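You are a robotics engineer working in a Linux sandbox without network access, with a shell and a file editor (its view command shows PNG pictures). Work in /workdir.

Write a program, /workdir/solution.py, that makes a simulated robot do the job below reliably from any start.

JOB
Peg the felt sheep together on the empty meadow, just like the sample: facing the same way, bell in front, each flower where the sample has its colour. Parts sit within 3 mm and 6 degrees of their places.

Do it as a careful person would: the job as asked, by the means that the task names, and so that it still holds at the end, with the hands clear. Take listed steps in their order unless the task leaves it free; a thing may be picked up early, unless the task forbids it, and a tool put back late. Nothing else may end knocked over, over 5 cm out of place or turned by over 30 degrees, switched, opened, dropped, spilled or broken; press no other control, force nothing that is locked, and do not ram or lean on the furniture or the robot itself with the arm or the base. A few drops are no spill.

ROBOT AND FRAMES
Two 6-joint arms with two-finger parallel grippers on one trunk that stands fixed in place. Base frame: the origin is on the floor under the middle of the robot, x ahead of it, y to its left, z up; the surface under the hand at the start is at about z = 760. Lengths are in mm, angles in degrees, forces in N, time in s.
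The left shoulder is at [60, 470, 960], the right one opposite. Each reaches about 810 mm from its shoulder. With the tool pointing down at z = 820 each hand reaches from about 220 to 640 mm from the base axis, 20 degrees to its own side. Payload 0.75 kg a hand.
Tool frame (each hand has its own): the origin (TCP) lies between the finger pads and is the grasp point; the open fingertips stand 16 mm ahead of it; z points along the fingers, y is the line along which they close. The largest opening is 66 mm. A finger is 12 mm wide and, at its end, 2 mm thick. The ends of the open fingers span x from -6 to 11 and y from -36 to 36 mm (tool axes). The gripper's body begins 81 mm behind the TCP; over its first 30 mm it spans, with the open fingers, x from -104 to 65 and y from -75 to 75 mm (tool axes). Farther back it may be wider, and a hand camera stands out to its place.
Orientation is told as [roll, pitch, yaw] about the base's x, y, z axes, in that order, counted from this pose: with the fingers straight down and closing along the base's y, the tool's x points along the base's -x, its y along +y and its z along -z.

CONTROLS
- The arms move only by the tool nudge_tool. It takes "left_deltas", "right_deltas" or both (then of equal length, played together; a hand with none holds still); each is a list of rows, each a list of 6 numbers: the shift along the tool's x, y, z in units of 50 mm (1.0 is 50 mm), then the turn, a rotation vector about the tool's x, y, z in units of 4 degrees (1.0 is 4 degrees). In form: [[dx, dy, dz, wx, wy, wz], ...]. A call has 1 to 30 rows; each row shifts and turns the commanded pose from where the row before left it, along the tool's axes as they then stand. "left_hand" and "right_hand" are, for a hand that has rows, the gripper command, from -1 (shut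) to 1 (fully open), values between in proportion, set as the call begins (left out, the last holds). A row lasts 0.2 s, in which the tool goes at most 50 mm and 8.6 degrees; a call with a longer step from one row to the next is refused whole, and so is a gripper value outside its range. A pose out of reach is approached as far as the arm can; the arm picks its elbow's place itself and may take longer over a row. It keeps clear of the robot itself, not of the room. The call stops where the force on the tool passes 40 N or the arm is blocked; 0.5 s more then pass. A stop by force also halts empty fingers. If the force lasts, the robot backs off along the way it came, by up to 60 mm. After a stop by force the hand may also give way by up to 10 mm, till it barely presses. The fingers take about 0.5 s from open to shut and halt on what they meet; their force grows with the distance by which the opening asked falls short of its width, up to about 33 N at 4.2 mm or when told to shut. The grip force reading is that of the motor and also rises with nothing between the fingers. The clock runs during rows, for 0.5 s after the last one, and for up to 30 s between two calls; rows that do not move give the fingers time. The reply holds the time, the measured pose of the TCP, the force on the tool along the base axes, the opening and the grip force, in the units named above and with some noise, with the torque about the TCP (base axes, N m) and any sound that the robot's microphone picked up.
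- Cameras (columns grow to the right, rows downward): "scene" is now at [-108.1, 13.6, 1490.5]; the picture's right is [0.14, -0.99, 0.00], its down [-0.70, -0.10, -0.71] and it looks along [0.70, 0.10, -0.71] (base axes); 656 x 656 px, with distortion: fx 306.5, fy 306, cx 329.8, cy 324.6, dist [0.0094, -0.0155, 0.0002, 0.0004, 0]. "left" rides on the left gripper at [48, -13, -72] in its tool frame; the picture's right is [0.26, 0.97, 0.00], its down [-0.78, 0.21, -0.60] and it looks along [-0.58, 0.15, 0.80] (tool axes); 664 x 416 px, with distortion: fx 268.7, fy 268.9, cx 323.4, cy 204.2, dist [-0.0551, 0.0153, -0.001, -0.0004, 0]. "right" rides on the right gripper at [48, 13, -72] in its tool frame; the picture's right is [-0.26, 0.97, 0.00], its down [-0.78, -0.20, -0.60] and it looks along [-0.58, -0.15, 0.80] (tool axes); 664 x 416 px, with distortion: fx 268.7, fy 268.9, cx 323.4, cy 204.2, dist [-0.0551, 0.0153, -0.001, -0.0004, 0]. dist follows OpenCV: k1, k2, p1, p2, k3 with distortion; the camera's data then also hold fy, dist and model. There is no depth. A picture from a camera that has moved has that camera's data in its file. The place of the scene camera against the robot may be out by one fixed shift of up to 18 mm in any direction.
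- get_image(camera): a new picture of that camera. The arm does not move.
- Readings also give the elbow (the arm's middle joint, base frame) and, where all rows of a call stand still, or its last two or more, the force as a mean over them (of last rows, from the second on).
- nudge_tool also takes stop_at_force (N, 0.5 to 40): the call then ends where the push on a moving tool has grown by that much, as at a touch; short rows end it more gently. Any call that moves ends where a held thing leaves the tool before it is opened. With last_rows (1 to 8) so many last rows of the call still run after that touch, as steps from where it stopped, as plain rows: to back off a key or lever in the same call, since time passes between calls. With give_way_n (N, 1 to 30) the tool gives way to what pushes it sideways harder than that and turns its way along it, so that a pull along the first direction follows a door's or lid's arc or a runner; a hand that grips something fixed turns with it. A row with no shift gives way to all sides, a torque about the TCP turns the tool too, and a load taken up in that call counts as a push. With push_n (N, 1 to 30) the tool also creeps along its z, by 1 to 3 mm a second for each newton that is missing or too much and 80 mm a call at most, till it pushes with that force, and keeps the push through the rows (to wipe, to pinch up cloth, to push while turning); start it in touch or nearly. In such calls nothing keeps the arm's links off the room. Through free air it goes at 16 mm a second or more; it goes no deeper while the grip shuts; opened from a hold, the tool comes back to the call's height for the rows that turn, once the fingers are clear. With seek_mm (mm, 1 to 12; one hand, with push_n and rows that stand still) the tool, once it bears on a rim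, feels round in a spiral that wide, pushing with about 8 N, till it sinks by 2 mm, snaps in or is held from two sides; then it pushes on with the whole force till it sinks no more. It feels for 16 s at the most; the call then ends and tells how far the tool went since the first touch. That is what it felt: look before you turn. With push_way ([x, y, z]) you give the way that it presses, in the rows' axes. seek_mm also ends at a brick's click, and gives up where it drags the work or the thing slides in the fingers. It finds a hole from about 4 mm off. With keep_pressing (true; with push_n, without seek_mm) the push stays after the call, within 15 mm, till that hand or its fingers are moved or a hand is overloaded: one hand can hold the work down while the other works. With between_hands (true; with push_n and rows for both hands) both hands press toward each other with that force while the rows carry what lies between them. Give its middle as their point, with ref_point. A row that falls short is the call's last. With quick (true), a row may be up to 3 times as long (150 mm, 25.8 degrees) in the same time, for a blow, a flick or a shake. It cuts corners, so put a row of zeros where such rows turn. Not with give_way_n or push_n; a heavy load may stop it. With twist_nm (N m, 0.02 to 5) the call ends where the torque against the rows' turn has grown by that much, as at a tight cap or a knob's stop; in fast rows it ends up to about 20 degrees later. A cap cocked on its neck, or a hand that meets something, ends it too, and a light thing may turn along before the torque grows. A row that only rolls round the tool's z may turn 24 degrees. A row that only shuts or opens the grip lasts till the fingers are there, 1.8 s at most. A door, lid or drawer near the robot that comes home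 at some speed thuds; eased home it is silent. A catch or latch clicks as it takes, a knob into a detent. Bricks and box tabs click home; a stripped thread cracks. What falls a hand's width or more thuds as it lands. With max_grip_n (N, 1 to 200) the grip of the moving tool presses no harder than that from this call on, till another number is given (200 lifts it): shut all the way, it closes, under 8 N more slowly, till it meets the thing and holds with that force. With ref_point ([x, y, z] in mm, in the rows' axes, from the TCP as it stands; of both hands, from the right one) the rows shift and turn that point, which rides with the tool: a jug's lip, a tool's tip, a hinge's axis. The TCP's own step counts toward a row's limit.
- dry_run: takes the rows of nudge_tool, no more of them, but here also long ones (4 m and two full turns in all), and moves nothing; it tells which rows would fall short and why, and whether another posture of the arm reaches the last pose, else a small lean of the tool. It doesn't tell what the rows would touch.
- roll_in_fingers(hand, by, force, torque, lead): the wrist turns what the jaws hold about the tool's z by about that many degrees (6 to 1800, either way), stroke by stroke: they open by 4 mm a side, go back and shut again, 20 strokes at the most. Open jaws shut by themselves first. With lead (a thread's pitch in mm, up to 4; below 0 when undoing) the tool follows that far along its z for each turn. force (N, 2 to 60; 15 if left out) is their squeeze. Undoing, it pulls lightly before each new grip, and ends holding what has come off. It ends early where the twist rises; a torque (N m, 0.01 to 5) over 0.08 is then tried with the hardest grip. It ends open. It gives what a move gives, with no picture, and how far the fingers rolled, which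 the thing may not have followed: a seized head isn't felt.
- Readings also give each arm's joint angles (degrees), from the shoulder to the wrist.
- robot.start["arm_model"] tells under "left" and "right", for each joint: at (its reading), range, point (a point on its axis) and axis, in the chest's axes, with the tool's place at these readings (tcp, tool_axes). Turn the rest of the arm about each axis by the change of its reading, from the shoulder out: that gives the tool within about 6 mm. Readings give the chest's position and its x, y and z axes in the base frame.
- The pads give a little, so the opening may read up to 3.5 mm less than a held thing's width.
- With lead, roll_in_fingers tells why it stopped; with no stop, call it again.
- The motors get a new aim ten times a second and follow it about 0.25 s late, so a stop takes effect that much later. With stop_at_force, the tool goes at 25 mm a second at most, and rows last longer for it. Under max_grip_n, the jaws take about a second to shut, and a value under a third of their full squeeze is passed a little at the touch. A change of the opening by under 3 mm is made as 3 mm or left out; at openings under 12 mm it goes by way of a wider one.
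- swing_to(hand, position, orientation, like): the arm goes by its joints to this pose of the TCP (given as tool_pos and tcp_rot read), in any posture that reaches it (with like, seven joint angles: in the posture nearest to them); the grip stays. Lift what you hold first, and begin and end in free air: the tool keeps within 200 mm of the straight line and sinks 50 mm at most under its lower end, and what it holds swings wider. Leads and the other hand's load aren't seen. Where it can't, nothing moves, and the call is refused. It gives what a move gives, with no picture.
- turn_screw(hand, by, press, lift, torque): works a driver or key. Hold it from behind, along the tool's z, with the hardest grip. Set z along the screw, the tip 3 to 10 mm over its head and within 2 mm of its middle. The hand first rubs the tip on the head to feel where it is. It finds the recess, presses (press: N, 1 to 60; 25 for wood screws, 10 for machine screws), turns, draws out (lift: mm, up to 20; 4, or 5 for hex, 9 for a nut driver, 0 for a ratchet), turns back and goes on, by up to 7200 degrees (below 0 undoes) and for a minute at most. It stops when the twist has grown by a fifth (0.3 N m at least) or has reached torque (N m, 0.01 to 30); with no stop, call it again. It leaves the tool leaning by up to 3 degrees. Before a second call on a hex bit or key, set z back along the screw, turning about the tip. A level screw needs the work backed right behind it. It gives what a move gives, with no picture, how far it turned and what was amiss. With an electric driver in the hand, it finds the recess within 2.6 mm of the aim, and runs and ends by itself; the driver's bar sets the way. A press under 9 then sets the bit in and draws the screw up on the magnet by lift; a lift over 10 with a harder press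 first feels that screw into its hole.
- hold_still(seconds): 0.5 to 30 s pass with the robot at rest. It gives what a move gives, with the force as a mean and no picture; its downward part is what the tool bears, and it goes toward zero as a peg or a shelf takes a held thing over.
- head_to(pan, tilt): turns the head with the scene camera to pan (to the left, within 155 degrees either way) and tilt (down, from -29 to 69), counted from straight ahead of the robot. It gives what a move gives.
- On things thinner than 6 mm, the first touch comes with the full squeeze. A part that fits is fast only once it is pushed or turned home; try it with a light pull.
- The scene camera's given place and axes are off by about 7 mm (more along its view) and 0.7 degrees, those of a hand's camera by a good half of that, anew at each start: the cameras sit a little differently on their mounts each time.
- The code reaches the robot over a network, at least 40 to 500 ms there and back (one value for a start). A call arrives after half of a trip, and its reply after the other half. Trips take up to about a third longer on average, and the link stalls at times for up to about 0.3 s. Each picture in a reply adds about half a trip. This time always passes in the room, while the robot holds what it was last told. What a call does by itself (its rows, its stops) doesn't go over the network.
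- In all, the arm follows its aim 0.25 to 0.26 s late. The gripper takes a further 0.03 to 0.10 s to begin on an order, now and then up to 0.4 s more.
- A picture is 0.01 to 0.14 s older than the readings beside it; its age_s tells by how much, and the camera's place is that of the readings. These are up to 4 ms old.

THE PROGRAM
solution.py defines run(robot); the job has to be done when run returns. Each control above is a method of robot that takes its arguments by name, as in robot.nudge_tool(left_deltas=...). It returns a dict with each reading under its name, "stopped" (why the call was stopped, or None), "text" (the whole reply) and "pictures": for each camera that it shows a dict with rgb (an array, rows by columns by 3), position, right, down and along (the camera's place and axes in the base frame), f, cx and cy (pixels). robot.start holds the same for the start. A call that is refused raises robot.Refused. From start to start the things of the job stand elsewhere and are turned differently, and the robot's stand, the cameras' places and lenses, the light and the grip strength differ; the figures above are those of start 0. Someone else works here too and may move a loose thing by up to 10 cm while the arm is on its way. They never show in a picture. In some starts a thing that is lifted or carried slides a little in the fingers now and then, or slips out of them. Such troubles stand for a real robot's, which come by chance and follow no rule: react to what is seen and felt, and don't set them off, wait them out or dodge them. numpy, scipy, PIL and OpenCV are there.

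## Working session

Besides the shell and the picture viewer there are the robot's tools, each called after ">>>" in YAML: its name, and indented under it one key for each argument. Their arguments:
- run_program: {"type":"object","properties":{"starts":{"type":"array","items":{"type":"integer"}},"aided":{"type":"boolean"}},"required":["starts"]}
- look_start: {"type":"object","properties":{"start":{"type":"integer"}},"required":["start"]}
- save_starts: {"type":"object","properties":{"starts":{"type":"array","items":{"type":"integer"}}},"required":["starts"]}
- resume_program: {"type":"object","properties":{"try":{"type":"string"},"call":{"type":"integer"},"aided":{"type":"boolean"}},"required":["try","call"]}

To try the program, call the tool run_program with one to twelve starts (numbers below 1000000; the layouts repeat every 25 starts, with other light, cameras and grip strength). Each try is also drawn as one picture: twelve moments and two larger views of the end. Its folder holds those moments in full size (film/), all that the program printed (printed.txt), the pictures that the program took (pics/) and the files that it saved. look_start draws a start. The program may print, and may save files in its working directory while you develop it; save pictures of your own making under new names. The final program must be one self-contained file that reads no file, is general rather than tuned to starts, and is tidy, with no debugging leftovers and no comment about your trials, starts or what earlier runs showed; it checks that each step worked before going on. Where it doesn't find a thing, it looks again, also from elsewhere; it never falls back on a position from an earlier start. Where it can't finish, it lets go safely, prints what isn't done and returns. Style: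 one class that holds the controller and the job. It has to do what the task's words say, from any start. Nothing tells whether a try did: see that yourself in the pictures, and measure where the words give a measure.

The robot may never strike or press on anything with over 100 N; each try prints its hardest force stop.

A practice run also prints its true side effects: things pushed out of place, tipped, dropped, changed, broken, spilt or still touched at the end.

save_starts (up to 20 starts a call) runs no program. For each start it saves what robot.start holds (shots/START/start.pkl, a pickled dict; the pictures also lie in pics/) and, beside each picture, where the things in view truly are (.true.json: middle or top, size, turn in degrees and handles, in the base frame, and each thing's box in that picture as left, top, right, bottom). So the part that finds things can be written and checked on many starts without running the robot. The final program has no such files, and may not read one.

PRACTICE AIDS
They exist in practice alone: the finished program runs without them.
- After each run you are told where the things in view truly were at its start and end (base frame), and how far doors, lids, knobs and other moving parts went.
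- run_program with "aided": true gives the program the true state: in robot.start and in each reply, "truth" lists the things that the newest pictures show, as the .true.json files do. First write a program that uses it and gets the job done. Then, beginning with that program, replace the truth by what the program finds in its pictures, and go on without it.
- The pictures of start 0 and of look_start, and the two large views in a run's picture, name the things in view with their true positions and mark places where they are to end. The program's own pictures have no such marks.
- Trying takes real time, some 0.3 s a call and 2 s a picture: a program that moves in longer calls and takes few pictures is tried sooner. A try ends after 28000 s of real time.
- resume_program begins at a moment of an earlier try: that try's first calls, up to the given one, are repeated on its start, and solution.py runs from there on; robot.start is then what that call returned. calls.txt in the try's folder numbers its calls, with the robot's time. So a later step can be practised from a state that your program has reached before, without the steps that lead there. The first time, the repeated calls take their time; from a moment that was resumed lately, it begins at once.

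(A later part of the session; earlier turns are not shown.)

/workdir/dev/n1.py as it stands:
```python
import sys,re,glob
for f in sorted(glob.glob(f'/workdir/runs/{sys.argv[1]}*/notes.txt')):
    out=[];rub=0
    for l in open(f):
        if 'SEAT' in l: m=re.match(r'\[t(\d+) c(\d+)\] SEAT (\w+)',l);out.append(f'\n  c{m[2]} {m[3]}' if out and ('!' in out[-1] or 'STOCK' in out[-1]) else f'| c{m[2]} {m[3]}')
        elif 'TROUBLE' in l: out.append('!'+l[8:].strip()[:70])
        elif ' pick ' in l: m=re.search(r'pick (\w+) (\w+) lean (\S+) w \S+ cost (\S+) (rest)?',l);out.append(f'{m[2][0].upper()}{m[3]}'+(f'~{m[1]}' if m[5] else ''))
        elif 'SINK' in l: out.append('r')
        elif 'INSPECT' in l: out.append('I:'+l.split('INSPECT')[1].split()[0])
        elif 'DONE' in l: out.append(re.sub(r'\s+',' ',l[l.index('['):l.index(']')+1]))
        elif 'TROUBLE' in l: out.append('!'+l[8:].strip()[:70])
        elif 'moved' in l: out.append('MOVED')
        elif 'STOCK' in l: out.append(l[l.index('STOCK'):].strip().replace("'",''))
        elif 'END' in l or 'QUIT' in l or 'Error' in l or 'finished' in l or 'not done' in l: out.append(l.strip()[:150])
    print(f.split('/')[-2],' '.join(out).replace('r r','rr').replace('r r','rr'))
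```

>>> run_program:
  starts: [27,30,31,34,36,37,40,43,44,45,46,48]
  aided: true

```text
start 27: the program ran to its end; ended at 1668 s after 769 calls; force stops 0; side effects: none; picture: runs/027_start27/film.png
truly, at the start (base frame, mm): green meadow base middle [577.0, -51.0, 770.0], turned -140.0 degrees; black sheep leg middle [460.0, 104.0, 792.0], turned -135.0 degrees; black sheep leg middle [489.0, 76.0, 792.0], turned -135.0 degrees; black sheep leg middle [433.0, 77.0, 792.0], turned -135.0 degrees; black sheep leg middle [462.0, 49.0, 792.0], turned -135.0 degrees; yellow felt flower middle [347.0, -9.0, 785.0], turned -135.0 degrees; pink felt flower middle [377.0, 21.0, 785.0], turned -135.0 degrees; blue felt flower middle [375.0, -37.0, 785.0], turned -135.0 degrees; orange felt flower middle [405.0, -8.0, 785.0], turned -135.0 degrees; woolly sheep body middle [542.0, -238.0, 796.0], turned -6.0 degrees; red bell collar middle [468.0, -143.0, 764.0], turned -104.0 degrees; black sheep head middle [416.0, -101.0, 777.0], turned -131.0 degrees; black sheep ear middle [355.0, -93.0, 764.0], turned 136.0 degrees; black sheep ear middle [298.0, -39.0, 764.0], turned 4.0 degrees; cream wool tuft middle [402.0, 113.0, 774.0], turned -159.0 degrees; cream wool tuft middle [557.0, 69.0, 774.0], turned 34.0 degrees
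truly, at the end (base frame, mm): green meadow base middle [565.0, -48.0, 770.0], turned -142.0 degrees; black sheep leg middle [546.0, -67.0, 794.0], turned 173.0 degrees; black sheep leg middle [576.0, -44.0, 794.0], turned 179.0 degrees; black sheep leg middle [589.0, -62.0, 794.0], turned -157.0 degrees; yellow felt flower middle [600.0, -5.0, 787.0], turned -78.0 degrees; pink felt flower middle [562.0, -6.0, 787.0], turned 163.0 degrees; blue felt flower middle [530.0, -27.0, 787.0], turned 161.0 degrees; orange felt flower middle [512.0, -58.0, 787.0], turned -141.0 degrees; woolly sheep body middle [568.0, -65.0, 846.0], turned -143.0 degrees; red bell collar middle [593.0, -45.0, 861.0], turned -142.0 degrees; black sheep head middle [599.0, -42.0, 883.0], turned -144.0 degrees; black sheep ear middle [575.0, -32.0, 895.0], turned 36.0 degrees; black sheep ear middle [601.0, -68.0, 895.0], turned -142.0 degrees; cream wool tuft middle [541.0, -85.0, 856.0], turned 161.0 degrees; cream wool tuft middle [600.0, -41.0, 901.0], turned 71.0 degrees; walnut peg block middle [428.0, 43.0, 767.0], turned -136.0 degrees

start 30: the program ran to its end; ended at 2287 s after 790 calls; force stops 0; side effects: none; picture: runs/027_start30/film.png
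truly, at the start (base frame, mm): green meadow base middle [412.0, -42.0, 770.0], turned -92.0 degrees; black sheep leg middle [267.0, 3.0, 792.0], turned -92.0 degrees; black sheep leg middle [307.0, 2.0, 792.0], turned -92.0 degrees; black sheep leg middle [266.0, -35.0, 792.0], turned -92.0 degrees; black sheep leg middle [305.0, -36.0, 792.0], turned -92.0 degrees; yellow felt flower middle [262.0, -157.0, 785.0], turned -92.0 degrees; pink felt flower middle [263.0, -115.0, 785.0], turned -92.0 degrees; blue felt flower middle [302.0, -158.0, 785.0], turned -92.0 degrees; orange felt flower middle [303.0, -116.0, 785.0], turned -92.0 degrees; woolly sheep body middle [494.0, -195.0, 796.0], turned -86.0 degrees; red bell collar middle [387.0, -197.0, 764.0], turned 32.0 degrees; black sheep head middle [284.0, -226.0, 777.0], turned 142.0 degrees; black sheep ear middle [444.0, 101.0, 764.0], turned -64.0 degrees; black sheep ear middle [322.0, 159.0, 764.0], turned 24.0 degrees; cream wool tuft middle [410.0, 144.0, 774.0], turned 94.0 degrees; cream wool tuft middle [287.0, 89.0, 774.0], turned -75.0 degrees
truly, at the end (base frame, mm): green meadow base middle [425.0, -32.0, 770.0], turned -88.0 degrees; black sheep leg middle [428.0, -21.0, 794.0], turned 167.0 degrees; black sheep leg middle [450.0, -21.0, 794.0], turned -29.0 degrees; black sheep leg middle [429.0, -59.0, 794.0], turned -103.0 degrees; yellow felt flower middle [412.0, 21.0, 787.0], turned -28.0 degrees; pink felt flower middle [390.0, -9.0, 787.0], turned -149.0 degrees; blue felt flower middle [388.0, -47.0, 787.0], turned -133.0 degrees; orange felt flower middle [402.0, -81.0, 787.0], turned 152.0 degrees; woolly sheep body middle [440.0, -40.0, 846.0], turned -90.0 degrees; red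 bell collar middle [440.0, -8.0, 861.0], turned -88.0 degrees; black sheep head middle [440.0, -2.0, 883.0], turned -88.0 degrees; black sheep ear middle [418.0, -16.0, 895.0], turned 91.0 degrees; black sheep ear middle [463.0, -14.0, 895.0], turned -86.0 degrees; cream wool tuft middle [440.0, 0.0, 901.0], turned -43.0 degrees; cream wool tuft middle [440.0, -73.0, 856.0], turned -58.0 degrees; punch cap middle [539.0, 373.0, 775.0], turned -85.0 degrees

start 31: the program ran to its end; ended at 1898 s after 825 calls; force stops 0; side effects: none; picture: runs/027_start31/film.png
truly, at the start (base frame, mm): green meadow base middle [586.0, -19.0, 770.0], turned -142.0 degrees; black sheep leg middle [460.0, 104.0, 792.0], turned -135.0 degrees; black sheep leg middle [489.0, 76.0, 792.0], turned -135.0 degrees; black sheep leg middle [433.0, 77.0, 792.0], turned -135.0 degrees; black sheep leg middle [462.0, 49.0, 792.0], turned -135.0 degrees; yellow felt flower middle [347.0, -9.0, 785.0], turned -135.0 degrees; pink felt flower middle [377.0, 21.0, 785.0], turned -135.0 degrees; blue felt flower middle [375.0, -37.0, 785.0], turned -135.0 degrees; orange felt flower middle [405.0, -8.0, 785.0], turned -135.0 degrees; woolly sheep body middle [528.0, -202.0, 796.0], turned -144.0 degrees; red bell collar middle [500.0, -106.0, 764.0], turned 19.0 degrees; black sheep head middle [359.0, -112.0, 777.0], turned -81.0 degrees; black sheep ear middle [429.0, 138.0, 764.0], turned -77.0 degrees; black sheep ear middle [631.0, 117.0, 764.0], turned -127.0 degrees; cream wool tuft middle [666.0, 56.0, 774.0], turned -171.0 degrees; cream wool tuft middle [632.0, 184.0, 774.0], turned 158.0 degrees
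truly, at the end (base frame, mm): green meadow base middle [586.0, -15.0, 770.0], turned -143.0 degrees; black sheep leg middle [597.0, -11.0, 794.0], turned -84.0 degrees; black sheep leg middle [567.0, -34.0, 794.0], turned -143.0 degrees; black sheep leg middle [610.0, -29.0, 794.0], turned -126.0 degrees; yellow felt flower middle [622.0, 26.0, 787.0], turned -148.0 degrees; pink felt flower middle [585.0, 27.0, 787.0], turned -145.0 degrees; blue felt flower middle [553.0, 6.0, 787.0], turned -81.0 degrees; orange felt flower middle [532.0, -24.0, 787.0], turned 160.0 degrees; woolly sheep body middle [588.0, -31.0, 846.0], turned -144.0 degrees; red bell collar middle [613.0, -13.0, 861.0], turned -147.0 degrees; black sheep head middle [619.0, -9.0, 883.0], turned -147.0 degrees; black sheep ear middle [620.0, -35.0, 895.0], turned -145.0 degrees; black sheep ear middle [596.0, 3.0, 895.0], turned 32.0 degrees; cream wool tuft middle [621.0, -9.0, 901.0], turned -152.0 degrees; cream wool tuft middle [561.0, -50.0, 856.0], turned 101.0 degrees; finished sample sheep middle [673.0, -268.0, 837.0], turned -161.0 degrees

start 34: the program ran to its end; ended at 1790 s after 728 calls; force stops 0; side effects: none; picture: runs/027_start34/film.png
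truly, at the start (base frame, mm): green meadow base middle [588.0, -15.0, 770.0], turned -140.0 degrees; black sheep leg middle [496.0, 139.0, 792.0], turned -135.0 degrees; black sheep leg middle [524.0, 111.0, 792.0], turned -135.0 degrees; black sheep leg middle [469.0, 112.0, 792.0], turned -135.0 degrees; black sheep leg middle [497.0, 84.0, 792.0], turned -135.0 degrees; yellow felt flower middle [383.0, 26.0, 785.0], turned -135.0 degrees; pink felt flower middle [412.0, 56.0, 785.0], turned -135.0 degrees; blue felt flower middle [411.0, -2.0, 785.0], turned -135.0 degrees; orange felt flower middle [441.0, 28.0, 785.0], turned -135.0 degrees; woolly sheep body middle [529.0, -169.0, 796.0], turned -134.0 degrees; red bell collar middle [428.0, -134.0, 764.0], turned -136.0 degrees; black sheep head middle [345.0, -30.0, 777.0], turned 32.0 degrees; black sheep ear middle [657.0, 247.0, 764.0], turned -95.0 degrees; black sheep ear middle [743.0, 193.0, 764.0], turned -12.0 degrees; cream wool tuft middle [686.0, 134.0, 774.0], turned -22.0 degrees; cream wool tuft middle [388.0, -61.0, 774.0], turned -147.0 degrees
truly, at the end (base frame, mm): green meadow base middle [585.0, -13.0, 770.0], turned -137.0 degrees; black sheep leg middle [593.0, -7.0, 794.0], turned -62.0 degrees; black sheep leg middle [583.0, -49.0, 794.0], turned -172.0 degrees; black sheep leg middle [609.0, -22.0, 794.0], turned -153.0 degrees; yellow felt flower middle [616.0, 33.0, 787.0], turned -142.0 degrees; pink felt flower middle [578.0, 29.0, 787.0], turned -134.0 degrees; blue felt flower middle [548.0, 6.0, 787.0], turned 163.0 degrees; orange felt flower middle [532.0, -26.0, 787.0], turned -135.0 degrees; woolly sheep body middle [587.0, -27.0, 846.0], turned -127.0 degrees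; red bell collar middle [607.0, -2.0, 862.0], turned -124.0 degrees; black sheep head middle [611.0, 3.0, 883.0], turned -127.0 degrees; black sheep ear middle [621.0, -20.0, 895.0], turned -125.0 degrees; black sheep ear middle [743.0, 193.0, 764.0], turned -12.0 degrees; cream wool tuft middle [686.0, 134.0, 774.0], turned -22.0 degrees; cream wool tuft middle [567.0, -53.0, 857.0], turned -81.0 degrees; notions drawer middle [657.0, 92.0, 664.0], slid to 0.0 (shut 0.0, open 300.0)
truly, parts that move: notions drawer slides from 0 (shut) to 300 (open) mm: 0 at the start, 0 to 0 on the way, 0 at the end

start 36: the program ran to its end; ended at 1869 s after 733 calls; force stops 0; side effects: none; picture: runs/027_start36/film.png
truly, at the start (base frame, mm): green meadow base middle [607.0, 26.0, 770.0], turned -47.0 degrees; black sheep leg middle [438.0, 104.0, 792.0], turned -139.0 degrees; black sheep leg middle [464.0, 74.0, 792.0], turned -139.0 degrees; black sheep leg middle [409.0, 79.0, 792.0], turned -139.0 degrees; black sheep leg middle [436.0, 49.0, 792.0], turned -139.0 degrees; yellow felt flower middle [317.0, -1.0, 785.0], turned -139.0 degrees; pink felt flower middle [349.0, 26.0, 785.0], turned -139.0 degrees; blue felt flower middle [344.0, -31.0, 785.0], turned -139.0 degrees; orange felt flower middle [375.0, -4.0, 785.0], turned -139.0 degrees; woolly sheep body middle [522.0, -212.0, 796.0], turned -100.0 degrees; red bell collar middle [470.0, -38.0, 764.0], turned 141.0 degrees; black sheep head middle [358.0, -123.0, 777.0], turned 134.0 degrees; black sheep ear middle [600.0, -90.0, 764.0], turned -116.0 degrees; black sheep ear middle [679.0, 169.0, 764.0], turned -99.0 degrees; cream wool tuft middle [588.0, -155.0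, 774.0], turned -127.0 degrees; cream wool tuft middle [438.0, -158.0, 774.0], turned 179.0 degrees
truly, at the end (base frame, mm): green meadow base middle [596.0, 35.0, 770.0], turned -47.0 degrees; black sheep leg middle [632.0, 32.0, 794.0], turned -41.0 degrees; black sheep leg middle [616.0, 17.0, 794.0], turned 174.0 degrees; yellow felt flower middle [551.0, 66.0, 788.0], turned -167.0 degrees; pink felt flower middle [553.0, 28.0, 787.0], turned -50.0 degrees; blue felt flower middle [577.0, -1.0, 787.0], turned -52.0 degrees; orange felt flower middle [610.0, -18.0, 787.0], turned 133.0 degrees; woolly sheep body middle [611.0, 38.0, 846.0], turned -49.0 degrees; red bell collar middle [590.0, 62.0, 861.0], turned -50.0 degrees; black sheep head middle [586.0, 67.0, 883.0], turned -48.0 degrees; black sheep ear middle [411.0, 66.0, 773.0], turned 180.0 degrees; black sheep ear middle [612.0, 72.0, 895.0], turned -46.0 degrees; cream wool tuft middle [633.0, 14.0, 856.0], turned -154.0 degrees; cream wool tuft middle [438.0, -158.0, 774.0], turned 179.0 degrees; walnut peg block middle [407.0, 50.0, 767.0], turned -139.0 degrees; sample sign middle [668.0, -99.0, 778.0], turned -130.0 degrees

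start 37: the program ran to its end; ended at 1914 s after 718 calls; force stops 0; side effects: none; picture: runs/027_start37/film.png
truly, at the start (base frame, mm): green meadow base middle [552.0, -106.0, 770.0], turned -135.0 degrees; black sheep leg middle [441.0, 26.0, 792.0], turned -136.0 degrees; black sheep leg middle [469.0, -3.0, 792.0], turned -136.0 degrees; black sheep leg middle [414.0, 0.0, 792.0], turned -136.0 degrees; black sheep leg middle [441.0, -29.0, 792.0], turned -136.0 degrees; yellow felt flower middle [326.0, -85.0, 785.0], turned -136.0 degrees; pink felt flower middle [356.0, -55.0, 785.0], turned -136.0 degrees; blue felt flower middle [353.0, -113.0, 785.0], turned -136.0 degrees; orange felt flower middle [384.0, -84.0, 785.0], turned -136.0 degrees; woolly sheep body middle [510.0, -268.0, 796.0], turned 27.0 degrees; red bell collar middle [587.0, 103.0, 764.0], turned -34.0 degrees; black sheep head middle [439.0, -205.0, 777.0], turned -151.0 degrees; black sheep ear middle [493.0, -43.0, 764.0], turned 122.0 degrees; black sheep ear middle [685.0, 160.0, 764.0], turned 161.0 degrees; cream wool tuft middle [638.0, 25.0, 774.0], turned -115.0 degrees; cream wool tuft middle [426.0, -130.0, 774.0], turned -81.0 degrees
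truly, at the end (base frame, mm): green meadow base middle [543.0, -104.0, 770.0], turned -136.0 degrees; black sheep leg middle [526.0, -125.0, 794.0], turned 163.0 degrees; black sheep leg middle [541.0, -141.0, 794.0], turned -166.0 degrees; black sheep leg middle [568.0, -114.0, 794.0], turned -120.0 degrees; black sheep leg middle [553.0, -98.0, 794.0], turned -141.0 degrees; yellow felt flower middle [573.0, -57.0, 787.0], turned -72.0 degrees; pink felt flower middle [536.0, -62.0, 787.0], turned 166.0 degrees; blue felt flower middle [506.0, -87.0, 787.0], turned -15.0 degrees; orange felt flower middle [491.0, -120.0, 787.0], turned 164.0 degrees; woolly sheep body middle [547.0, -120.0, 846.0], turned -136.0 degrees; red bell collar middle [570.0, -98.0, 861.0], turned -135.0 degrees; black sheep head middle [575.0, -93.0, 883.0], turned -137.0 degrees; black sheep ear middle [420.0, -166.0, 764.0], turned -115.0 degrees; black sheep ear middle [656.0, -86.0, 770.0], turned -56.0 degrees; cream wool tuft middle [638.0, 25.0, 774.0], turned -115.0 degrees; cream wool tuft middle [524.0, -142.0, 856.0], turned 47.0 degrees

start 40: the program ran to its end; ended at 1717 s after 727 calls; force stops 0; side effects: none; picture: runs/027_start40/film.png
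truly, at the start (base frame, mm): green meadow base middle [521.0, -157.0, 770.0], turned -131.0 degrees; black sheep leg middle [496.0, 58.0, 792.0], turned -130.0 degrees; black sheep leg middle [527.0, 32.0, 792.0], turned -130.0 degrees; black sheep leg middle [471.0, 29.0, 792.0], turned -130.0 degrees; black sheep leg middle [502.0, 3.0, 792.0], turned -130.0 degrees; yellow felt flower middle [392.0, -64.0, 785.0], turned -130.0 degrees; pink felt flower middle [420.0, -32.0, 785.0], turned -130.0 degrees; blue felt flower middle [423.0, -90.0, 785.0], turned -130.0 degrees; orange felt flower middle [450.0, -58.0, 785.0], turned -130.0 degrees; woolly sheep body middle [484.0, -321.0, 796.0], turned 169.0 degrees; red bell collar middle [355.0, -260.0, 764.0], turned -57.0 degrees; black sheep head middle [400.0, -228.0, 777.0], turned -50.0 degrees; black sheep ear middle [336.0, -82.0, 764.0], turned -36.0 degrees; black sheep ear middle [593.0, -9.0, 764.0], turned 6.0 degrees; cream wool tuft middle [354.0, -167.0, 774.0], turned 174.0 degrees; cream wool tuft middle [458.0, 92.0, 774.0], turned -120.0 degrees
truly, at the end (base frame, mm): green meadow base middle [526.0, -152.0, 770.0], turned -132.0 degrees; black sheep leg middle [510.0, -174.0, 794.0], turned 139.0 degrees; black sheep leg middle [527.0, -189.0, 794.0], turned 150.0 degrees; black sheep leg middle [552.0, -161.0, 794.0], turned 165.0 degrees; black sheep leg middle [535.0, -146.0, 794.0], turned 170.0 degrees; yellow felt flower middle [553.0, -104.0, 787.0], turned 172.0 degrees; pink felt flower middle [516.0, -111.0, 787.0], turned 169.0 degrees; blue felt flower middle [488.0, -137.0, 787.0], turned 167.0 degrees; orange felt flower middle [475.0, -171.0, 787.0], turned 104.0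 degrees; woolly sheep body middle [531.0, -168.0, 846.0], turned -132.0 degrees; red bell collar middle [552.0, -144.0, 861.0], turned -133.0 degrees; black sheep head middle [557.0, -140.0, 883.0], turned -132.0 degrees; black sheep ear middle [564.0, -165.0, 895.0], turned -132.0 degrees; black sheep ear middle [531.0, -134.0, 895.0], turned 47.0 degrees; cream wool tuft middle [508.0, -192.0, 856.0], turned -152.0 degrees; cream wool tuft middle [558.0, -139.0, 901.0], turned -135.0 degrees

start 43: the program ran to its end; ended at 1986 s after 735 calls; force stops 0; side effects: none; picture: runs/027_start43/film.png
truly, at the start (base frame, mm): green meadow base middle [492.0, 45.0, 770.0], turned -101.0 degrees; black sheep leg middle [302.0, 49.0, 792.0], turned -90.0 degrees; black sheep leg middle [342.0, 49.0, 792.0], turned -90.0 degrees; black sheep leg middle [302.0, 11.0, 792.0], turned -90.0 degrees; black sheep leg middle [342.0, 11.0, 792.0], turned -90.0 degrees; yellow felt flower middle [302.0, -111.0, 785.0], turned -90.0 degrees; pink felt flower middle [302.0, -69.0, 785.0], turned -90.0 degrees; blue felt flower middle [342.0, -111.0, 785.0], turned -90.0 degrees; orange felt flower middle [342.0, -69.0, 785.0], turned -90.0 degrees; woolly sheep body middle [449.0, -135.0, 796.0], turned -90.0 degrees; red bell collar middle [534.0, -116.0, 764.0], turned 15.0 degrees; black sheep head middle [455.0, 246.0, 777.0], turned 61.0 degrees; black sheep ear middle [390.0, 32.0, 764.0], turned -167.0 degrees; black sheep ear middle [283.0, 84.0, 773.0], turned -45.0 degrees; cream wool tuft middle [645.0, -131.0, 774.0], turned 91.0 degrees; cream wool tuft middle [389.0, -128.0, 774.0], turned -119.0 degrees
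truly, at the end (base frame, mm): green meadow base middle [495.0, 41.0, 770.0], turned -103.0 degrees; black sheep leg middle [492.0, 15.0, 794.0], turned -133.0 degrees; black sheep leg middle [514.0, 10.0, 794.0], turned -163.0 degrees; yellow felt flower middle [495.0, 97.0, 787.0], turned -99.0 degrees; pink felt flower middle [466.0, 73.0, 787.0], turned -102.0 degrees; blue felt flower middle [455.0, 36.0, 787.0], turned -162.0 degrees; orange felt flower middle [460.0, 0.0, 787.0], turned -102.0 degrees; woolly sheep body middle [507.0, 31.0, 846.0], turned -104.0 degrees; red bell collar middle [515.0, 62.0, 861.0], turned -104.0 degrees; black sheep head middle [516.0, 69.0, 883.0], turned -103.0 degrees; black sheep ear middle [491.0, 61.0, 895.0], turned 75.0 degrees; black sheep ear middle [263.0, 100.0, 770.0], turned 156.0 degrees; cream wool tuft middle [645.0, -131.0, 774.0], turned 91.0 degrees; cream wool tuft middle [499.0, -1.0, 856.0], turned 116.0 degrees; walnut peg block middle [322.0, -13.0, 767.0], turned -90.0 degrees; notions drawer middle [449.0, 130.0, 664.0], slid to 0.0 (shut 0.0, open 300.0)
truly, parts that move: notions drawer slides from 0 (shut) to 300 (open) mm: 0 at the start, 0 to 0 on the way, 0 at the end

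start 44: the program ran to its end; ended at 2198 s after 919 calls; force stops 0; side effects: none; picture: runs/027_start44/film.png
truly, at the start (base frame, mm): green meadow base middle [537.0, -31.0, 770.0], turned -139.0 degrees; black sheep leg middle [463.0, 95.0, 792.0], turned -136.0 degrees; black sheep leg middle [491.0, 67.0, 792.0], turned -136.0 degrees; black sheep leg middle [436.0, 69.0, 792.0], turned -136.0 degrees; black sheep leg middle [464.0, 40.0, 792.0], turned -136.0 degrees; yellow felt flower middle [349.0, -17.0, 785.0], turned -136.0 degrees; pink felt flower middle [379.0, 13.0, 785.0], turned -136.0 degrees; blue felt flower middle [377.0, -45.0, 785.0], turned -136.0 degrees; orange felt flower middle [407.0, -16.0, 785.0], turned -136.0 degrees; woolly sheep body middle [591.0, -307.0, 796.0], turned 40.0 degrees; red bell collar middle [428.0, -118.0, 764.0], turned -129.0 degrees; black sheep head middle [518.0, -217.0, 777.0], turned -178.0 degrees; black sheep ear middle [558.0, 176.0, 764.0], turned 56.0 degrees; black sheep ear middle [611.0, 201.0, 764.0], turned 153.0 degrees; cream wool tuft middle [590.0, 78.0, 774.0], turned -13.0 degrees; cream wool tuft middle [367.0, 71.0, 774.0], turned 61.0 degrees
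truly, at the end (base frame, mm): green meadow base middle [536.0, -31.0, 770.0], turned -136.0 degrees; black sheep leg middle [519.0, -52.0, 794.0], turned 179.0 degrees; black sheep leg middle [547.0, -26.0, 794.0], turned 177.0 degrees; black sheep leg middle [562.0, -42.0, 794.0], turned -175.0 degrees; yellow felt flower middle [567.0, 15.0, 787.0], turned -71.0 degrees; pink felt flower middle [529.0, 11.0, 787.0], turned -131.0 degrees; blue felt flower middle [500.0, -13.0, 787.0], turned 156.0 degrees; orange felt flower middle [484.0, -46.0, 787.0], turned 172.0 degrees; woolly sheep body middle [541.0, -47.0, 846.0], turned -136.0 degrees; red bell collar middle [564.0, -24.0, 861.0], turned -137.0 degrees; black sheep head middle [568.0, -20.0, 883.0], turned -134.0 degrees; black sheep ear middle [575.0, -45.0, 895.0], turned -132.0 degrees; black sheep ear middle [543.0, -14.0, 895.0], turned 45.0 degrees; cream wool tuft middle [569.0, -19.0, 901.0], turned 2.0 degrees; cream wool tuft middle [517.0, -70.0, 856.0], turned 44.0 degrees; walnut peg block middle [432.0, 37.0, 767.0], turned -135.0 degrees

start 45: the program ran to its end; ended at 1684 s after 709 calls; force stops 0; side effects: none; picture: runs/027_start45/film.png
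truly, at the start (base frame, mm): green meadow base middle [576.0, -121.0, 770.0], turned 47.0 degrees; black sheep leg middle [494.0, 38.0, 792.0], turned -139.0 degrees; black sheep leg middle [520.0, 8.0, 792.0], turned -139.0 degrees; black sheep leg middle [465.0, 13.0, 792.0], turned -139.0 degrees; black sheep leg middle [491.0, -17.0, 792.0], turned -139.0 degrees; yellow felt flower middle [373.0, -67.0, 785.0], turned -139.0 degrees; pink felt flower middle [405.0, -39.0, 785.0], turned -139.0 degrees; blue felt flower middle [399.0, -97.0, 785.0], turned -139.0 degrees; orange felt flower middle [431.0, -70.0, 785.0], turned -139.0 degrees; woolly sheep body middle [576.0, -336.0, 796.0], turned -46.0 degrees; red bell collar middle [508.0, -261.0, 764.0], turned 104.0 degrees; black sheep head middle [393.0, -184.0, 777.0], turned -148.0 degrees; black sheep ear middle [430.0, 56.0, 764.0], turned 108.0 degrees; black sheep ear middle [578.0, 101.0, 764.0], turned -168.0 degrees; cream wool tuft middle [312.0, -86.0, 774.0], turned 128.0 degrees; cream wool tuft middle [361.0, -144.0, 774.0], turned 154.0 degrees
truly, at the end (base frame, mm): green meadow base middle [579.0, -116.0, 770.0], turned 47.0 degrees; black sheep leg middle [553.0, -107.0, 794.0], turned 153.0 degrees; black sheep leg middle [579.0, -80.0, 794.0], turned -158.0 degrees; black sheep leg middle [596.0, -95.0, 794.0], turned -148.0 degrees; orange felt flower middle [630.0, -98.0, 787.0], turned 170.0 degrees; woolly sheep body middle [574.0, -101.0, 846.0], turned 46.0 degrees; red bell collar middle [552.0, -124.0, 861.0], turned 47.0 degrees; black sheep head middle [547.0, -129.0, 883.0], turned 44.0 degrees; black sheep ear middle [542.0, -103.0, 895.0], turned 44.0 degrees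; black sheep ear middle [349.0, -116.0, 764.0], turned -127.0 degrees; cream wool tuft middle [312.0, -86.0, 774.0], turned 128.0 degrees; cream wool tuft middle [597.0, -78.0, 856.0], turned 33.0 degrees; walnut peg block middle [459.0, -17.0, 767.0], turned -139.0 degrees; sample sign middle [627.0, -220.0, 778.0], turned -131.0 degrees; notions drawer middle [622.0, -14.0, 664.0], slid to 0.0 (shut 0.0, open 300.0); finished sample sheep middle [735.0, -307.0, 837.0], turned -121.0 degrees
truly, parts that move: notions drawer slides from 0 (shut) to 300 (open) mm: 0 at the start, 0 to 0 on the way, 0 at the end

start 46: the program ran to its end; ended at 1782 s after 702 calls; force stops 0; side effects: none; picture: runs/027_start46/film.png
truly, at the start (base frame, mm): green meadow base middle [580.0, -86.0, 770.0], turned -146.0 degrees; black sheep leg middle [460.0, 33.0, 792.0], turned -135.0 degrees; black sheep leg middle [489.0, 5.0, 792.0], turned -135.0 degrees; black sheep leg middle [433.0, 6.0, 792.0], turned -135.0 degrees; black sheep leg middle [462.0, -22.0, 792.0], turned -135.0 degrees; yellow felt flower middle [347.0, -80.0, 785.0], turned -135.0 degrees; pink felt flower middle [377.0, -50.0, 785.0], turned -135.0 degrees; blue felt flower middle [375.0, -108.0, 785.0], turned -135.0 degrees; orange felt flower middle [405.0, -78.0, 785.0], turned -135.0 degrees; woolly sheep body middle [548.0, -312.0, 796.0], turned -47.0 degrees; red bell collar middle [459.0, -148.0, 764.0], turned -73.0 degrees; black sheep head middle [648.0, 47.0, 777.0], turned 140.0 degrees; black sheep ear middle [565.0, 166.0, 764.0], turned -178.0 degrees; black sheep ear middle [510.0, 127.0, 764.0], turned -34.0 degrees; cream wool tuft middle [509.0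, -230.0, 774.0], turned -37.0 degrees; cream wool tuft middle [302.0, -113.0, 774.0], turned -106.0 degrees
truly, at the end (base frame, mm): green meadow base middle [571.0, -90.0, 770.0], turned -145.0 degrees; black sheep leg middle [563.0, -126.0, 794.0], turned -99.0 degrees; black sheep leg middle [582.0, -86.0, 794.0], turned -129.0 degrees; yellow felt flower middle [608.0, -49.0, 787.0], turned -82.0 degrees; pink felt flower middle [570.0, -47.0, 787.0], turned 168.0 degrees; blue felt flower middle [537.0, -67.0, 787.0], turned 165.0 degrees; orange felt flower middle [517.0, -98.0, 788.0], turned 154.0 degrees; woolly sheep body middle [573.0, -106.0, 846.0], turned -144.0 degrees; red bell collar middle [598.0, -87.0, 861.0], turned -142.0 degrees; black sheep head middle [604.0, -83.0, 883.0], turned -144.0 degrees; black sheep ear middle [542.0, 120.0, 770.0], turned -62.0 degrees; black sheep ear middle [606.0, -109.0, 895.0], turned -142.0 degrees; cream wool tuft middle [546.0, -125.0, 856.0], turned -30.0 degrees; cream wool tuft middle [302.0, -113.0, 774.0], turned -106.0 degrees; walnut peg block middle [428.0, -26.0, 767.0], turned -135.0 degrees; notions drawer middle [622.0, -14.0, 664.0], slid to 0.0 (shut 0.0, open 300.0)
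truly, parts that move: notions drawer slides from 0 (shut) to 300 (open) mm: 0 at the start, 0 to 0 on the way, 0 at the end

start 48: the program ran to its end; ended at 3047 s after 1085 calls; force stops 0; side effects: none; picture: runs/027_start48/film.png
truly, at the start (base frame, mm): green meadow base middle [503.0, -42.0, 770.0], turned -134.0 degrees; black sheep leg middle [460.0, 104.0, 792.0], turned -135.0 degrees; black sheep leg middle [489.0, 76.0, 792.0], turned -135.0 degrees; black sheep leg middle [433.0, 77.0, 792.0], turned -135.0 degrees; black sheep leg middle [462.0, 49.0, 792.0], turned -135.0 degrees; yellow felt flower middle [347.0, -9.0, 785.0], turned -135.0 degrees; pink felt flower middle [377.0, 21.0, 785.0], turned -135.0 degrees; blue felt flower middle [375.0, -37.0, 785.0], turned -135.0 degrees; orange felt flower middle [405.0, -8.0, 785.0], turned -135.0 degrees; woolly sheep body middle [545.0, -220.0, 796.0], turned -154.0 degrees; red bell collar middle [442.0, -185.0, 764.0], turned -132.0 degrees; black sheep head middle [324.0, -101.0, 777.0], turned -93.0 degrees; black sheep ear middle [634.0, 71.0, 764.0], turned 151.0 degrees; black sheep ear middle [576.0, 86.0, 764.0], turned 149.0 degrees; cream wool tuft middle [601.0, 180.0, 774.0], turned -119.0 degrees; cream wool tuft middle [397.0, -117.0, 774.0], turned 84.0 degrees
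truly, at the end (base frame, mm): green meadow base middle [506.0, -42.0, 770.0], turned -133.0 degrees; black sheep leg middle [490.0, -63.0, 794.0], turned 151.0 degrees; black sheep leg middle [515.0, -35.0, 794.0], turned -88.0 degrees; black sheep leg middle [506.0, -78.0, 794.0], turned 159.0 degrees; black sheep leg middle [531.0, -51.0, 794.0], turned -155.0 degrees; yellow felt flower middle [535.0, 6.0, 787.0], turned -70.0 degrees; pink felt flower middle [497.0, 0.0, 787.0], turned 168.0 degrees; blue felt flower middle [468.0, -26.0, 787.0], turned 167.0 degrees; orange felt flower middle [454.0, -59.0, 787.0], turned -133.0 degrees; woolly sheep body middle [510.0, -57.0, 846.0], turned -133.0 degrees; red bell collar middle [532.0, -34.0, 861.0], turned -133.0 degrees; black sheep head middle [536.0, -29.0, 883.0], turned -133.0 degrees; black sheep ear middle [511.0, -23.0, 895.0], turned 46.0 degrees; black sheep ear middle [544.0, -53.0, 895.0], turned -131.0 degrees; cream wool tuft middle [488.0, -82.0, 856.0], turned -162.0 degrees; cream wool tuft middle [397.0, -117.0, 774.0], turned 84.0 degrees
```

```bash
cd /workdir; python3 dev/n1.py 027 | sed -e 's/@ _run_code <module>/@/g' | cut -c1-900
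```

```text
027_start27 STOCK ............... [(leg, np.float64(0.5)), (leg, np.float64(0.46)), (tuft, np.float64(0.5))] missing [] 
  c33 yellow R45/45 r [0.5 1.3] | c70 pink R35/36 r [1.1 0.6] | c108 leg R35/35 r [0.4 0.2] | c145 leg R35/35 r [0.4 0.2] | c186 leg R40/39 r [0.8 0.7] | c227 leg R40/40 rr [0.5 0.1] | c277 blue R25/25 rr [0.4 1.4] | c326 orange R15/15 r [1.4 2.4] | c361 body R20/19 r [0.5 1.6] | c399 tuft R35/35 r [2.8 0.2] | c433 collar R35/35 r [1. 1.5] | c474 head R30/29 rr [0.7 1.6] | c527 ear R30/14~ear | c551 ear L60/31 r [1.7 3.7] | c587 ear R35/17~earr [1.4 3.9] | c627 ear L50/53 r [ 1.6 10.2] | c666 tuft L55/54 rrrr [0.5 0.2] STOCK ############### [] missing [] the sheep is finished END 1668.5 2920.7030515670776
027_start30 STOCK ............... [(leg, np.float64(0.46)), (leg, np.float64(0.43))] missing [] 
  c33 yellow R15/14 r [0.5 2.4] | c69 orange R10/10 r [0.4 2.7] | c105 blue R10/9 r [0.3 2.8] | c140 pink R10/9 r [1.2 0.6] | c179 leg R10/8 rr [0.2 0.7] | c235 leg R10/9 r [0.9 1.4] | c273 leg R15/14 r [0.2 0.3] | c320 leg R10/10 rr [0.1 0.4] | c370 body R10/9 r [1.5 0.9] | c406 tuft R15/14 r [1. 0.1] | c442 collar R15/14 r [1.5 2. ] | c481 head R15/14 r [0.8 1.5] | c521 ear L20/49 r !the ear part sits badly in the fingers @ advance put_down insert tool  I:ear STOCK ############... [(tuft, np.float64(0.47))] missing [] 
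  c588 ear R10/40 r !the ear part sits badly in the fingers @ advance put_down insert tool  I:ear STOCK ############... [(tuft, np.float64(0.48))] missing [] 
  c656 ear R15/47 r [2. 4.5] | c689 ear L35/12 r [1.8 6.5] | c726 tuft L25/24 r [0.3 0.1] STOCK ############### [] missing [] the sheep is finished END 2286.7 3480.6474933624268
027_start31 I:ear STOCK ............... [(leg, np.float64(0.48))] missing [] 
  c36 yellow L50/50 rr [0.5 1. ] | c85 leg R40/40 r [0.3 0. ] | c125 leg L45/45 r [0.4 0.1] | c165 pink L35/35 r [1.1 2. ] | c203 leg R35/35 r [0.5 0.4] | c241 leg R45/44 r [0.4 0.4] | c278 blue R35/35 r [1. 2.8] | c317 orange R25/25 rr [0.2 1.2] | c366 body R30/30 rrr [1.3 1.1] | c424 tuft L50/50 r [1.2 0.4] | c463 collar R10/10~collar | c484 collar R45/44 r [0.8 0.7] | c524 head R45/45 !the head part is not where it should be @ <module> advance pick find_a STOCK ###########.... [(tuft, np.float64(0.49))] missing [] 
  c551 head R50/50 r [2. 0.9] | c590 ear L60/32 r [2.2 4.5] | c630 ear L60/30~ear | c653 ear R40/28~earr [1. 3.1] | c697 ear L50/53 rr [1.5 9.1] | c742 tuft L55/55 rrr [0.4 0.3] STOCK ############### [] missing [] the sheep is finished END 1897.6 3152.4526495933533
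027_start34 I:body I:ear STOCK ............... [(tuft, np.float64(0.47))] missing [] 
  c40 yellow L50/50 r [0.1 2.7] | c78 leg R45/46 rr [0.3 0.4] | c130 leg L45/44 rr [0.5 0.3] | c180 pink L40/40 r [0.7 1.6] | c216 leg R45/46 r [1.1 0.3] | c254 leg L45/44 rr [0.3 0.7] | c305 blue R35/35 r [1.4 2.7] | c344 orange R25/25 r [0.4 1.4] | c382 body R30/30 r [1.3 1.8] | c423 tuft R30/30 r [0.5 0.1] | c461 collar R50/49 r [0.8 1.6] | c500 head R5/5~head | c521 head R50/50 r [0.7 4.6] | c558 ear L55/26 r !the left arm was stopped: out of reach @ advance put_down insert sink  I:ear STOCK ############... [] missing [] 
  c641 ear L50/24 r [2.3 5.4] | c676 ear !no ear part is in reach @ _run_module_as_main _run_code <module> advan I:ear STOCK #############.. [(tuft, np.float64(0.5))] missing [] 
  c703 ear !no ear part is in reach @ _run_module_as_main _run_code <module> advan I:ear STOCK #############.. [] missing [] QUIT END 1789.4 2950.359596014023
027_start36 I:body I:head I:ear STOCK ............... [(leg, np.float64(0.46)), (leg, np.float64(0.4))] missing [] 
  c41 leg L50/50 r [0.5 1.9] | c78 leg R50/49 r [0.2 0.8] | c117 orange R45/45 r [0.5 2.5] | c156 blue L40/40 r [1.3 2.1] | c196 leg L40/39 r [0.7 0.7] | c234 leg L40/40 r [0.2 0.5] | c273 pink L30/30 r [1. 1.6] | c311 yellow L25/25 r [1.2 1. ] | c349 body R5/4~body | c371 body L40/41 r [1.3 1.9] | c411 tuft R50/49 rr [0.9 0.2] | c464 collar R10/10~collar | c485 collar L35/35 r [0.6 1.8] | c524 head R5/5~head | c546 head L35/35 r [1.4 1.2] | c585 ear L60/35~ear | c609 ear R60/36 r [1.6 8.6] | c647 ear R51/33~ear | c670 ear R30/13~ear | c690 ear L15/22 r [1.6 8.7] QUIT END 1868.2 3095.2470734119415
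027_start37 I:ear STOCK ............... [(leg, np.float64(0.5)), (leg, np.float64(0.45)), (leg, np.float64(0.49)), (tuft, np.float64(0.49))] missing [] 
  c39 yellow R30/30 r [0.1 2.1] | c74 pink R25/25 r [1.2 1.1] | c113 leg R25/24 r [0.5 0.1] | c151 leg R25/25 r [0.9 0.4] | c190 blue R15/15 r [1.6 3.6] | c229 orange R10/10 r [1.2 3.8] | c266 leg R20/20 r [0.6 0.9] | c304 leg R20/21 rr [0.5 0.4] | c357 body R25/24 r [1.3 1.3] | c393 tuft R10/10 !the tuft part is not where it should be @ <module> advance pick find_a I:ear I:tuft STOCK #########...... [(tuft, np.float64(0.47))] missing [] 
  c429 tuft R60/30 r [1.5 0.2] | c468 collar L40/40~collar | c488 collar R25/25 r [1. 1.4] | c526 head R20/19 r [0.7 1.7] | c564 ear R22/10 | c586 ear R41/10 | c605 ear R31/3 !the fingers missed the ear part @ advance pick take I:ear I:ear STOCK ############... [(tuft, np.float64(0.43))] missing [] 
  c650 ear L56/43~ear !the ear part slipped out of the fingers @ advance put_down lay travel  I:ear I:ear STOCK ############... [(tuft, np.float64(0.48)), (ear, np.float64(0.39))] missing [] 
  c696 ear R50/21 QUIT END 1914.0 3278.9950366020203
027_start40 I:ear STOCK ............... [(leg, np.float64(0.47)), (tuft, np.float64(0.46))] missing [] R65/42 | c58 yellow R20/20 rr [0.2 0.7] | c104 pink R10/10 r [1.4 0.8] | c142 orange R10/10 rr [0.8 1.8] | c194 blue R10/10 r [1.3 2.7] | c232 leg R30/29 r [0.3 0.4] | c272 leg R25/26 r [0.4 0.9] | c310 leg R40/40 rr [0.5 0.6] | c359 leg R40/38 r [0.3 0.6] | c397 body R5/5 r [0.7 1. ] | c431 tuft R5/4 r [1.5 0.1] | c468 collar R15/14 !the collar part is not where it should be @ <module> advance pick find I:ear I:ear STOCK ##########..... [(tuft, np.float64(0.46))] missing [] 
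  c495 collar R10/10 r [0.6 1.2] | c531 head R15/15 r [0.8 1.5] | c569 ear R35/13 rr [0.7 1.8] | c618 ear R15/47 rrr [1.3 5.5] | c670 tuft R35/36 r [0.6 0.1] STOCK ############### [] missing [] the sheep is finished END 1716.5 2820.086180448532
027_start43 STOCK ............... [(leg, np.float64(0.48)), (leg, np.float64(0.42)), (leg, np.float64(0.42))] missing [] 
  c32 orange L20/20 r [1. 2.6] | c71 blue R25/24 rr [0.5 1.5] | c121 yellow L20/22 r [0.3 1.9] | c160 pink L10/13 r [0.1 0.8] | c202 leg L25/24 r [0.3 0.9] | c241 leg L20/19 rr [0.3 0.8] | c293 leg L20/19 r [0.4 0.5] | c328 leg L15/15 r [0.2 0.2] | c367 body R35/35 r [1. 2.6] | c405 tuft R25/25 rrrrr [1.4 0.1] | c482 collar R10/10~collar | c503 collar L20/21 r [1.1 1.5] | c543 head L30/31 r [1.6 1.5] | c583 ear L35/32 !the ear part is not where it should be @ <module> advance pick find_ag I:ear STOCK ############... [] missing [] 
  c612 ear L50/21~ear !the fingers missed the ear part @ advance pick take I:ear I:ear STOCK ############... [(ear, np.float64(0.49))] missing [] 
  c650 ear L65/7 r [1.7 7.4] | c684 ear !no ear part is in reach @ _run_module_as_main _run_code <module> advan I:ear STOCK #############.. [] missing [] 
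  c711 ear !no ear part is in reach @ _run_module_as_main _run_code <module> advan I:ear STOCK #############.. [] missing [] QUIT END 1985.9 3482.6575429439545
027_start44 I:ear I:ear STOCK ............... [] missing [] 
  c39 yellow R40/40 r [0.5 1.9] | c75 pink L30/30 r [0.5 1.1] | c114 leg R30/31 r [0.4 0.1] | c158 leg L40/39 r [1.1 1.8] | c196 leg R35/37 r [0.3 0.5] | c235 leg L40/39 r [0.7 1. ] | c273 blue R25/25 r [0.5 1.7] | c313 orange R15/15 r [0.7 2.9] | c351 body R5/6~body | c373 body R25/25 rrrrr [0.8 1.6] | c456 tuft R20/20 r [0.8 0.2] | c494 collar R40/40 r [1.5 0.4] | c534 head R35/35 r [0.7 1.1] | c573 ear L20/15~ear | c596 ear L50/24 r !the ear part sits badly in the fingers @ advance put_down insert tool  I:ear I:ear STOCK #######.####... [(tuft, np.float64(0.49))] missing [] 
  c673 orange R35/36 rr [0.2 2.8] | c722 ear L50/18 r [1.7 3.8] | c764 ear L40/19~ear | c785 ear L0/32~earr [0.8 4.6] | c822 ear L40/45 r [1.9 9.7] | c860 tuft L45/44 r [0.2 0.2] STOCK ############### [] missing [] the sheep is finished END 2197.8 3669.023780822754
027_start45 STOCK ............... [(tuft, np.float64(0.47))] missing [] 
  c34 orange R35/35 r [0.4 0.3] | c70 leg R25/24 rr [0.5 1.1] | c127 leg R25/25 rr [0.5 0.5] | c179 blue R25/24 rr [0.9 1.5] | c224 pink R15/14 r [0.4 0.7] | c260 yellow R10/10 r [0.7 3.2] | c296 leg R30/30 rr [0.4 0.1] | c342 leg R30/31 r [0.6 0.4] | c380 body R25/25 r [0.1 1.4] | c414 tuft R30/30 rr [1.1 0.2] | c461 collar R15/14 r [0.8 0.9] | c496 head R15/16 r [0.7 0.5] | c537 ear R10/22~ear | c559 ear R25/12~ear | c579 ear L75/47~ear | c602 ear R46/7~ear | c625 ear R14/40 rrr [1.6 6.7] | c686 ear !no ear part is in reach @ _run_module_as_main _run_code <module> advan I:ear STOCK #############.. [] missing [] QUIT END 1684.2 3134.866423845291
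027_start46 STOCK ............... [(leg, np.float64(0.49)), (leg, np.float64(0.46)), (leg, np.float64(0.42))] missing [] 
  c33 yellow R40/40 rrr [0.2 2. ] | c96 pink R30/30 r [0.8 1.1] | c134 leg R30/29 r [1.2 0.7] | c170 leg R25/25 r [1.4 0.7] | c207 leg R20/20 r [0.9 0.3] | c246 leg R25/25 r [0.1 0.7] | c284 blue R20/19 r [1.1 3.3] | c324 orange R15/15 r [1.6 4.3] | c363 body R15/14 rr [0.8 0.8] | c410 tuft R15/14 r [1.8 0.1] | c448 collar R30/29 r [0.8 2.6] | c487 head L50/49~head | c507 head R35/35 r [0.9 2. ] | c544 ear L20/14~earr [0.6 2.7] | c579 ear R30/28 r [2.8 3.9] | c620 ear L45/15~ear | c642 ear L15/22~ear !the fingers missed the ear part @ advance pick take I:ear STOCK #############.. [] missing [] 
  c678 ear !no ear part is in reach @ _run_module_as_main _run_code <module> advan I:ear STOCK #############.. [] missing [] QUIT END 1781.3 3076.1916646957397
027_start48 I:body I:head I:ear I:ear I:tuft STOCK ............... [(leg, np.float64(0.44)), (tuft, np.float64(0.43)), (body, np.float64(0.36)), (tuft, np.float64(0.35))] missing [] 
  c63 yellow R35/35 r [0.3 0.9] | c100 pink R25/25 rr [0.3 0.5] | c152 leg R30/31 rr [0.3 0.1] | c205 leg L35/34 rr [0.7 1.6] | c255 blue R15/15 r [2.3 3.7] | c296 orange R10/11 r [0.4 3.4] | c334 leg R30/30 rr [0.3 0.8] | c385 leg L35/35 r [0.9 1. ] | c425 body R15/15 r [0.8 3.2] | c464 tuft L35/32 rrr !the tuft part sits badly in the fingers @ advance put_down insert tool I:ear I:tuft I:tuft !the tuft part is not where it should be @ review take_stock inspect fi STOCK #########...... [] missing [tuft] 
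  c591 tuft L45/22 r [0.7 0.1] | c632 collar R25/24 rr [0.9 2.1] | c684 head R30/29 r [1. 1.8] | c721 ear L54/29~ear | c745 ear L50/23 r [ 2. 10.7] | c779 ear L51/37~ear !the fingers missed the ear part @ advance pick take STOCK #############.. [] missing [tuft] 
  c890 ear L51/39~ear | c916 ear L0/30~earr [1.4 2.9] | c953 ear L35/37 r [1.1 8.7] | c993 tuft !no tuft part is in reach @ _run_module_as_main _run_code <module> adva STOCK ##############. [] missing [tuft] QUIT END 3046.3 4085.311338186264
```

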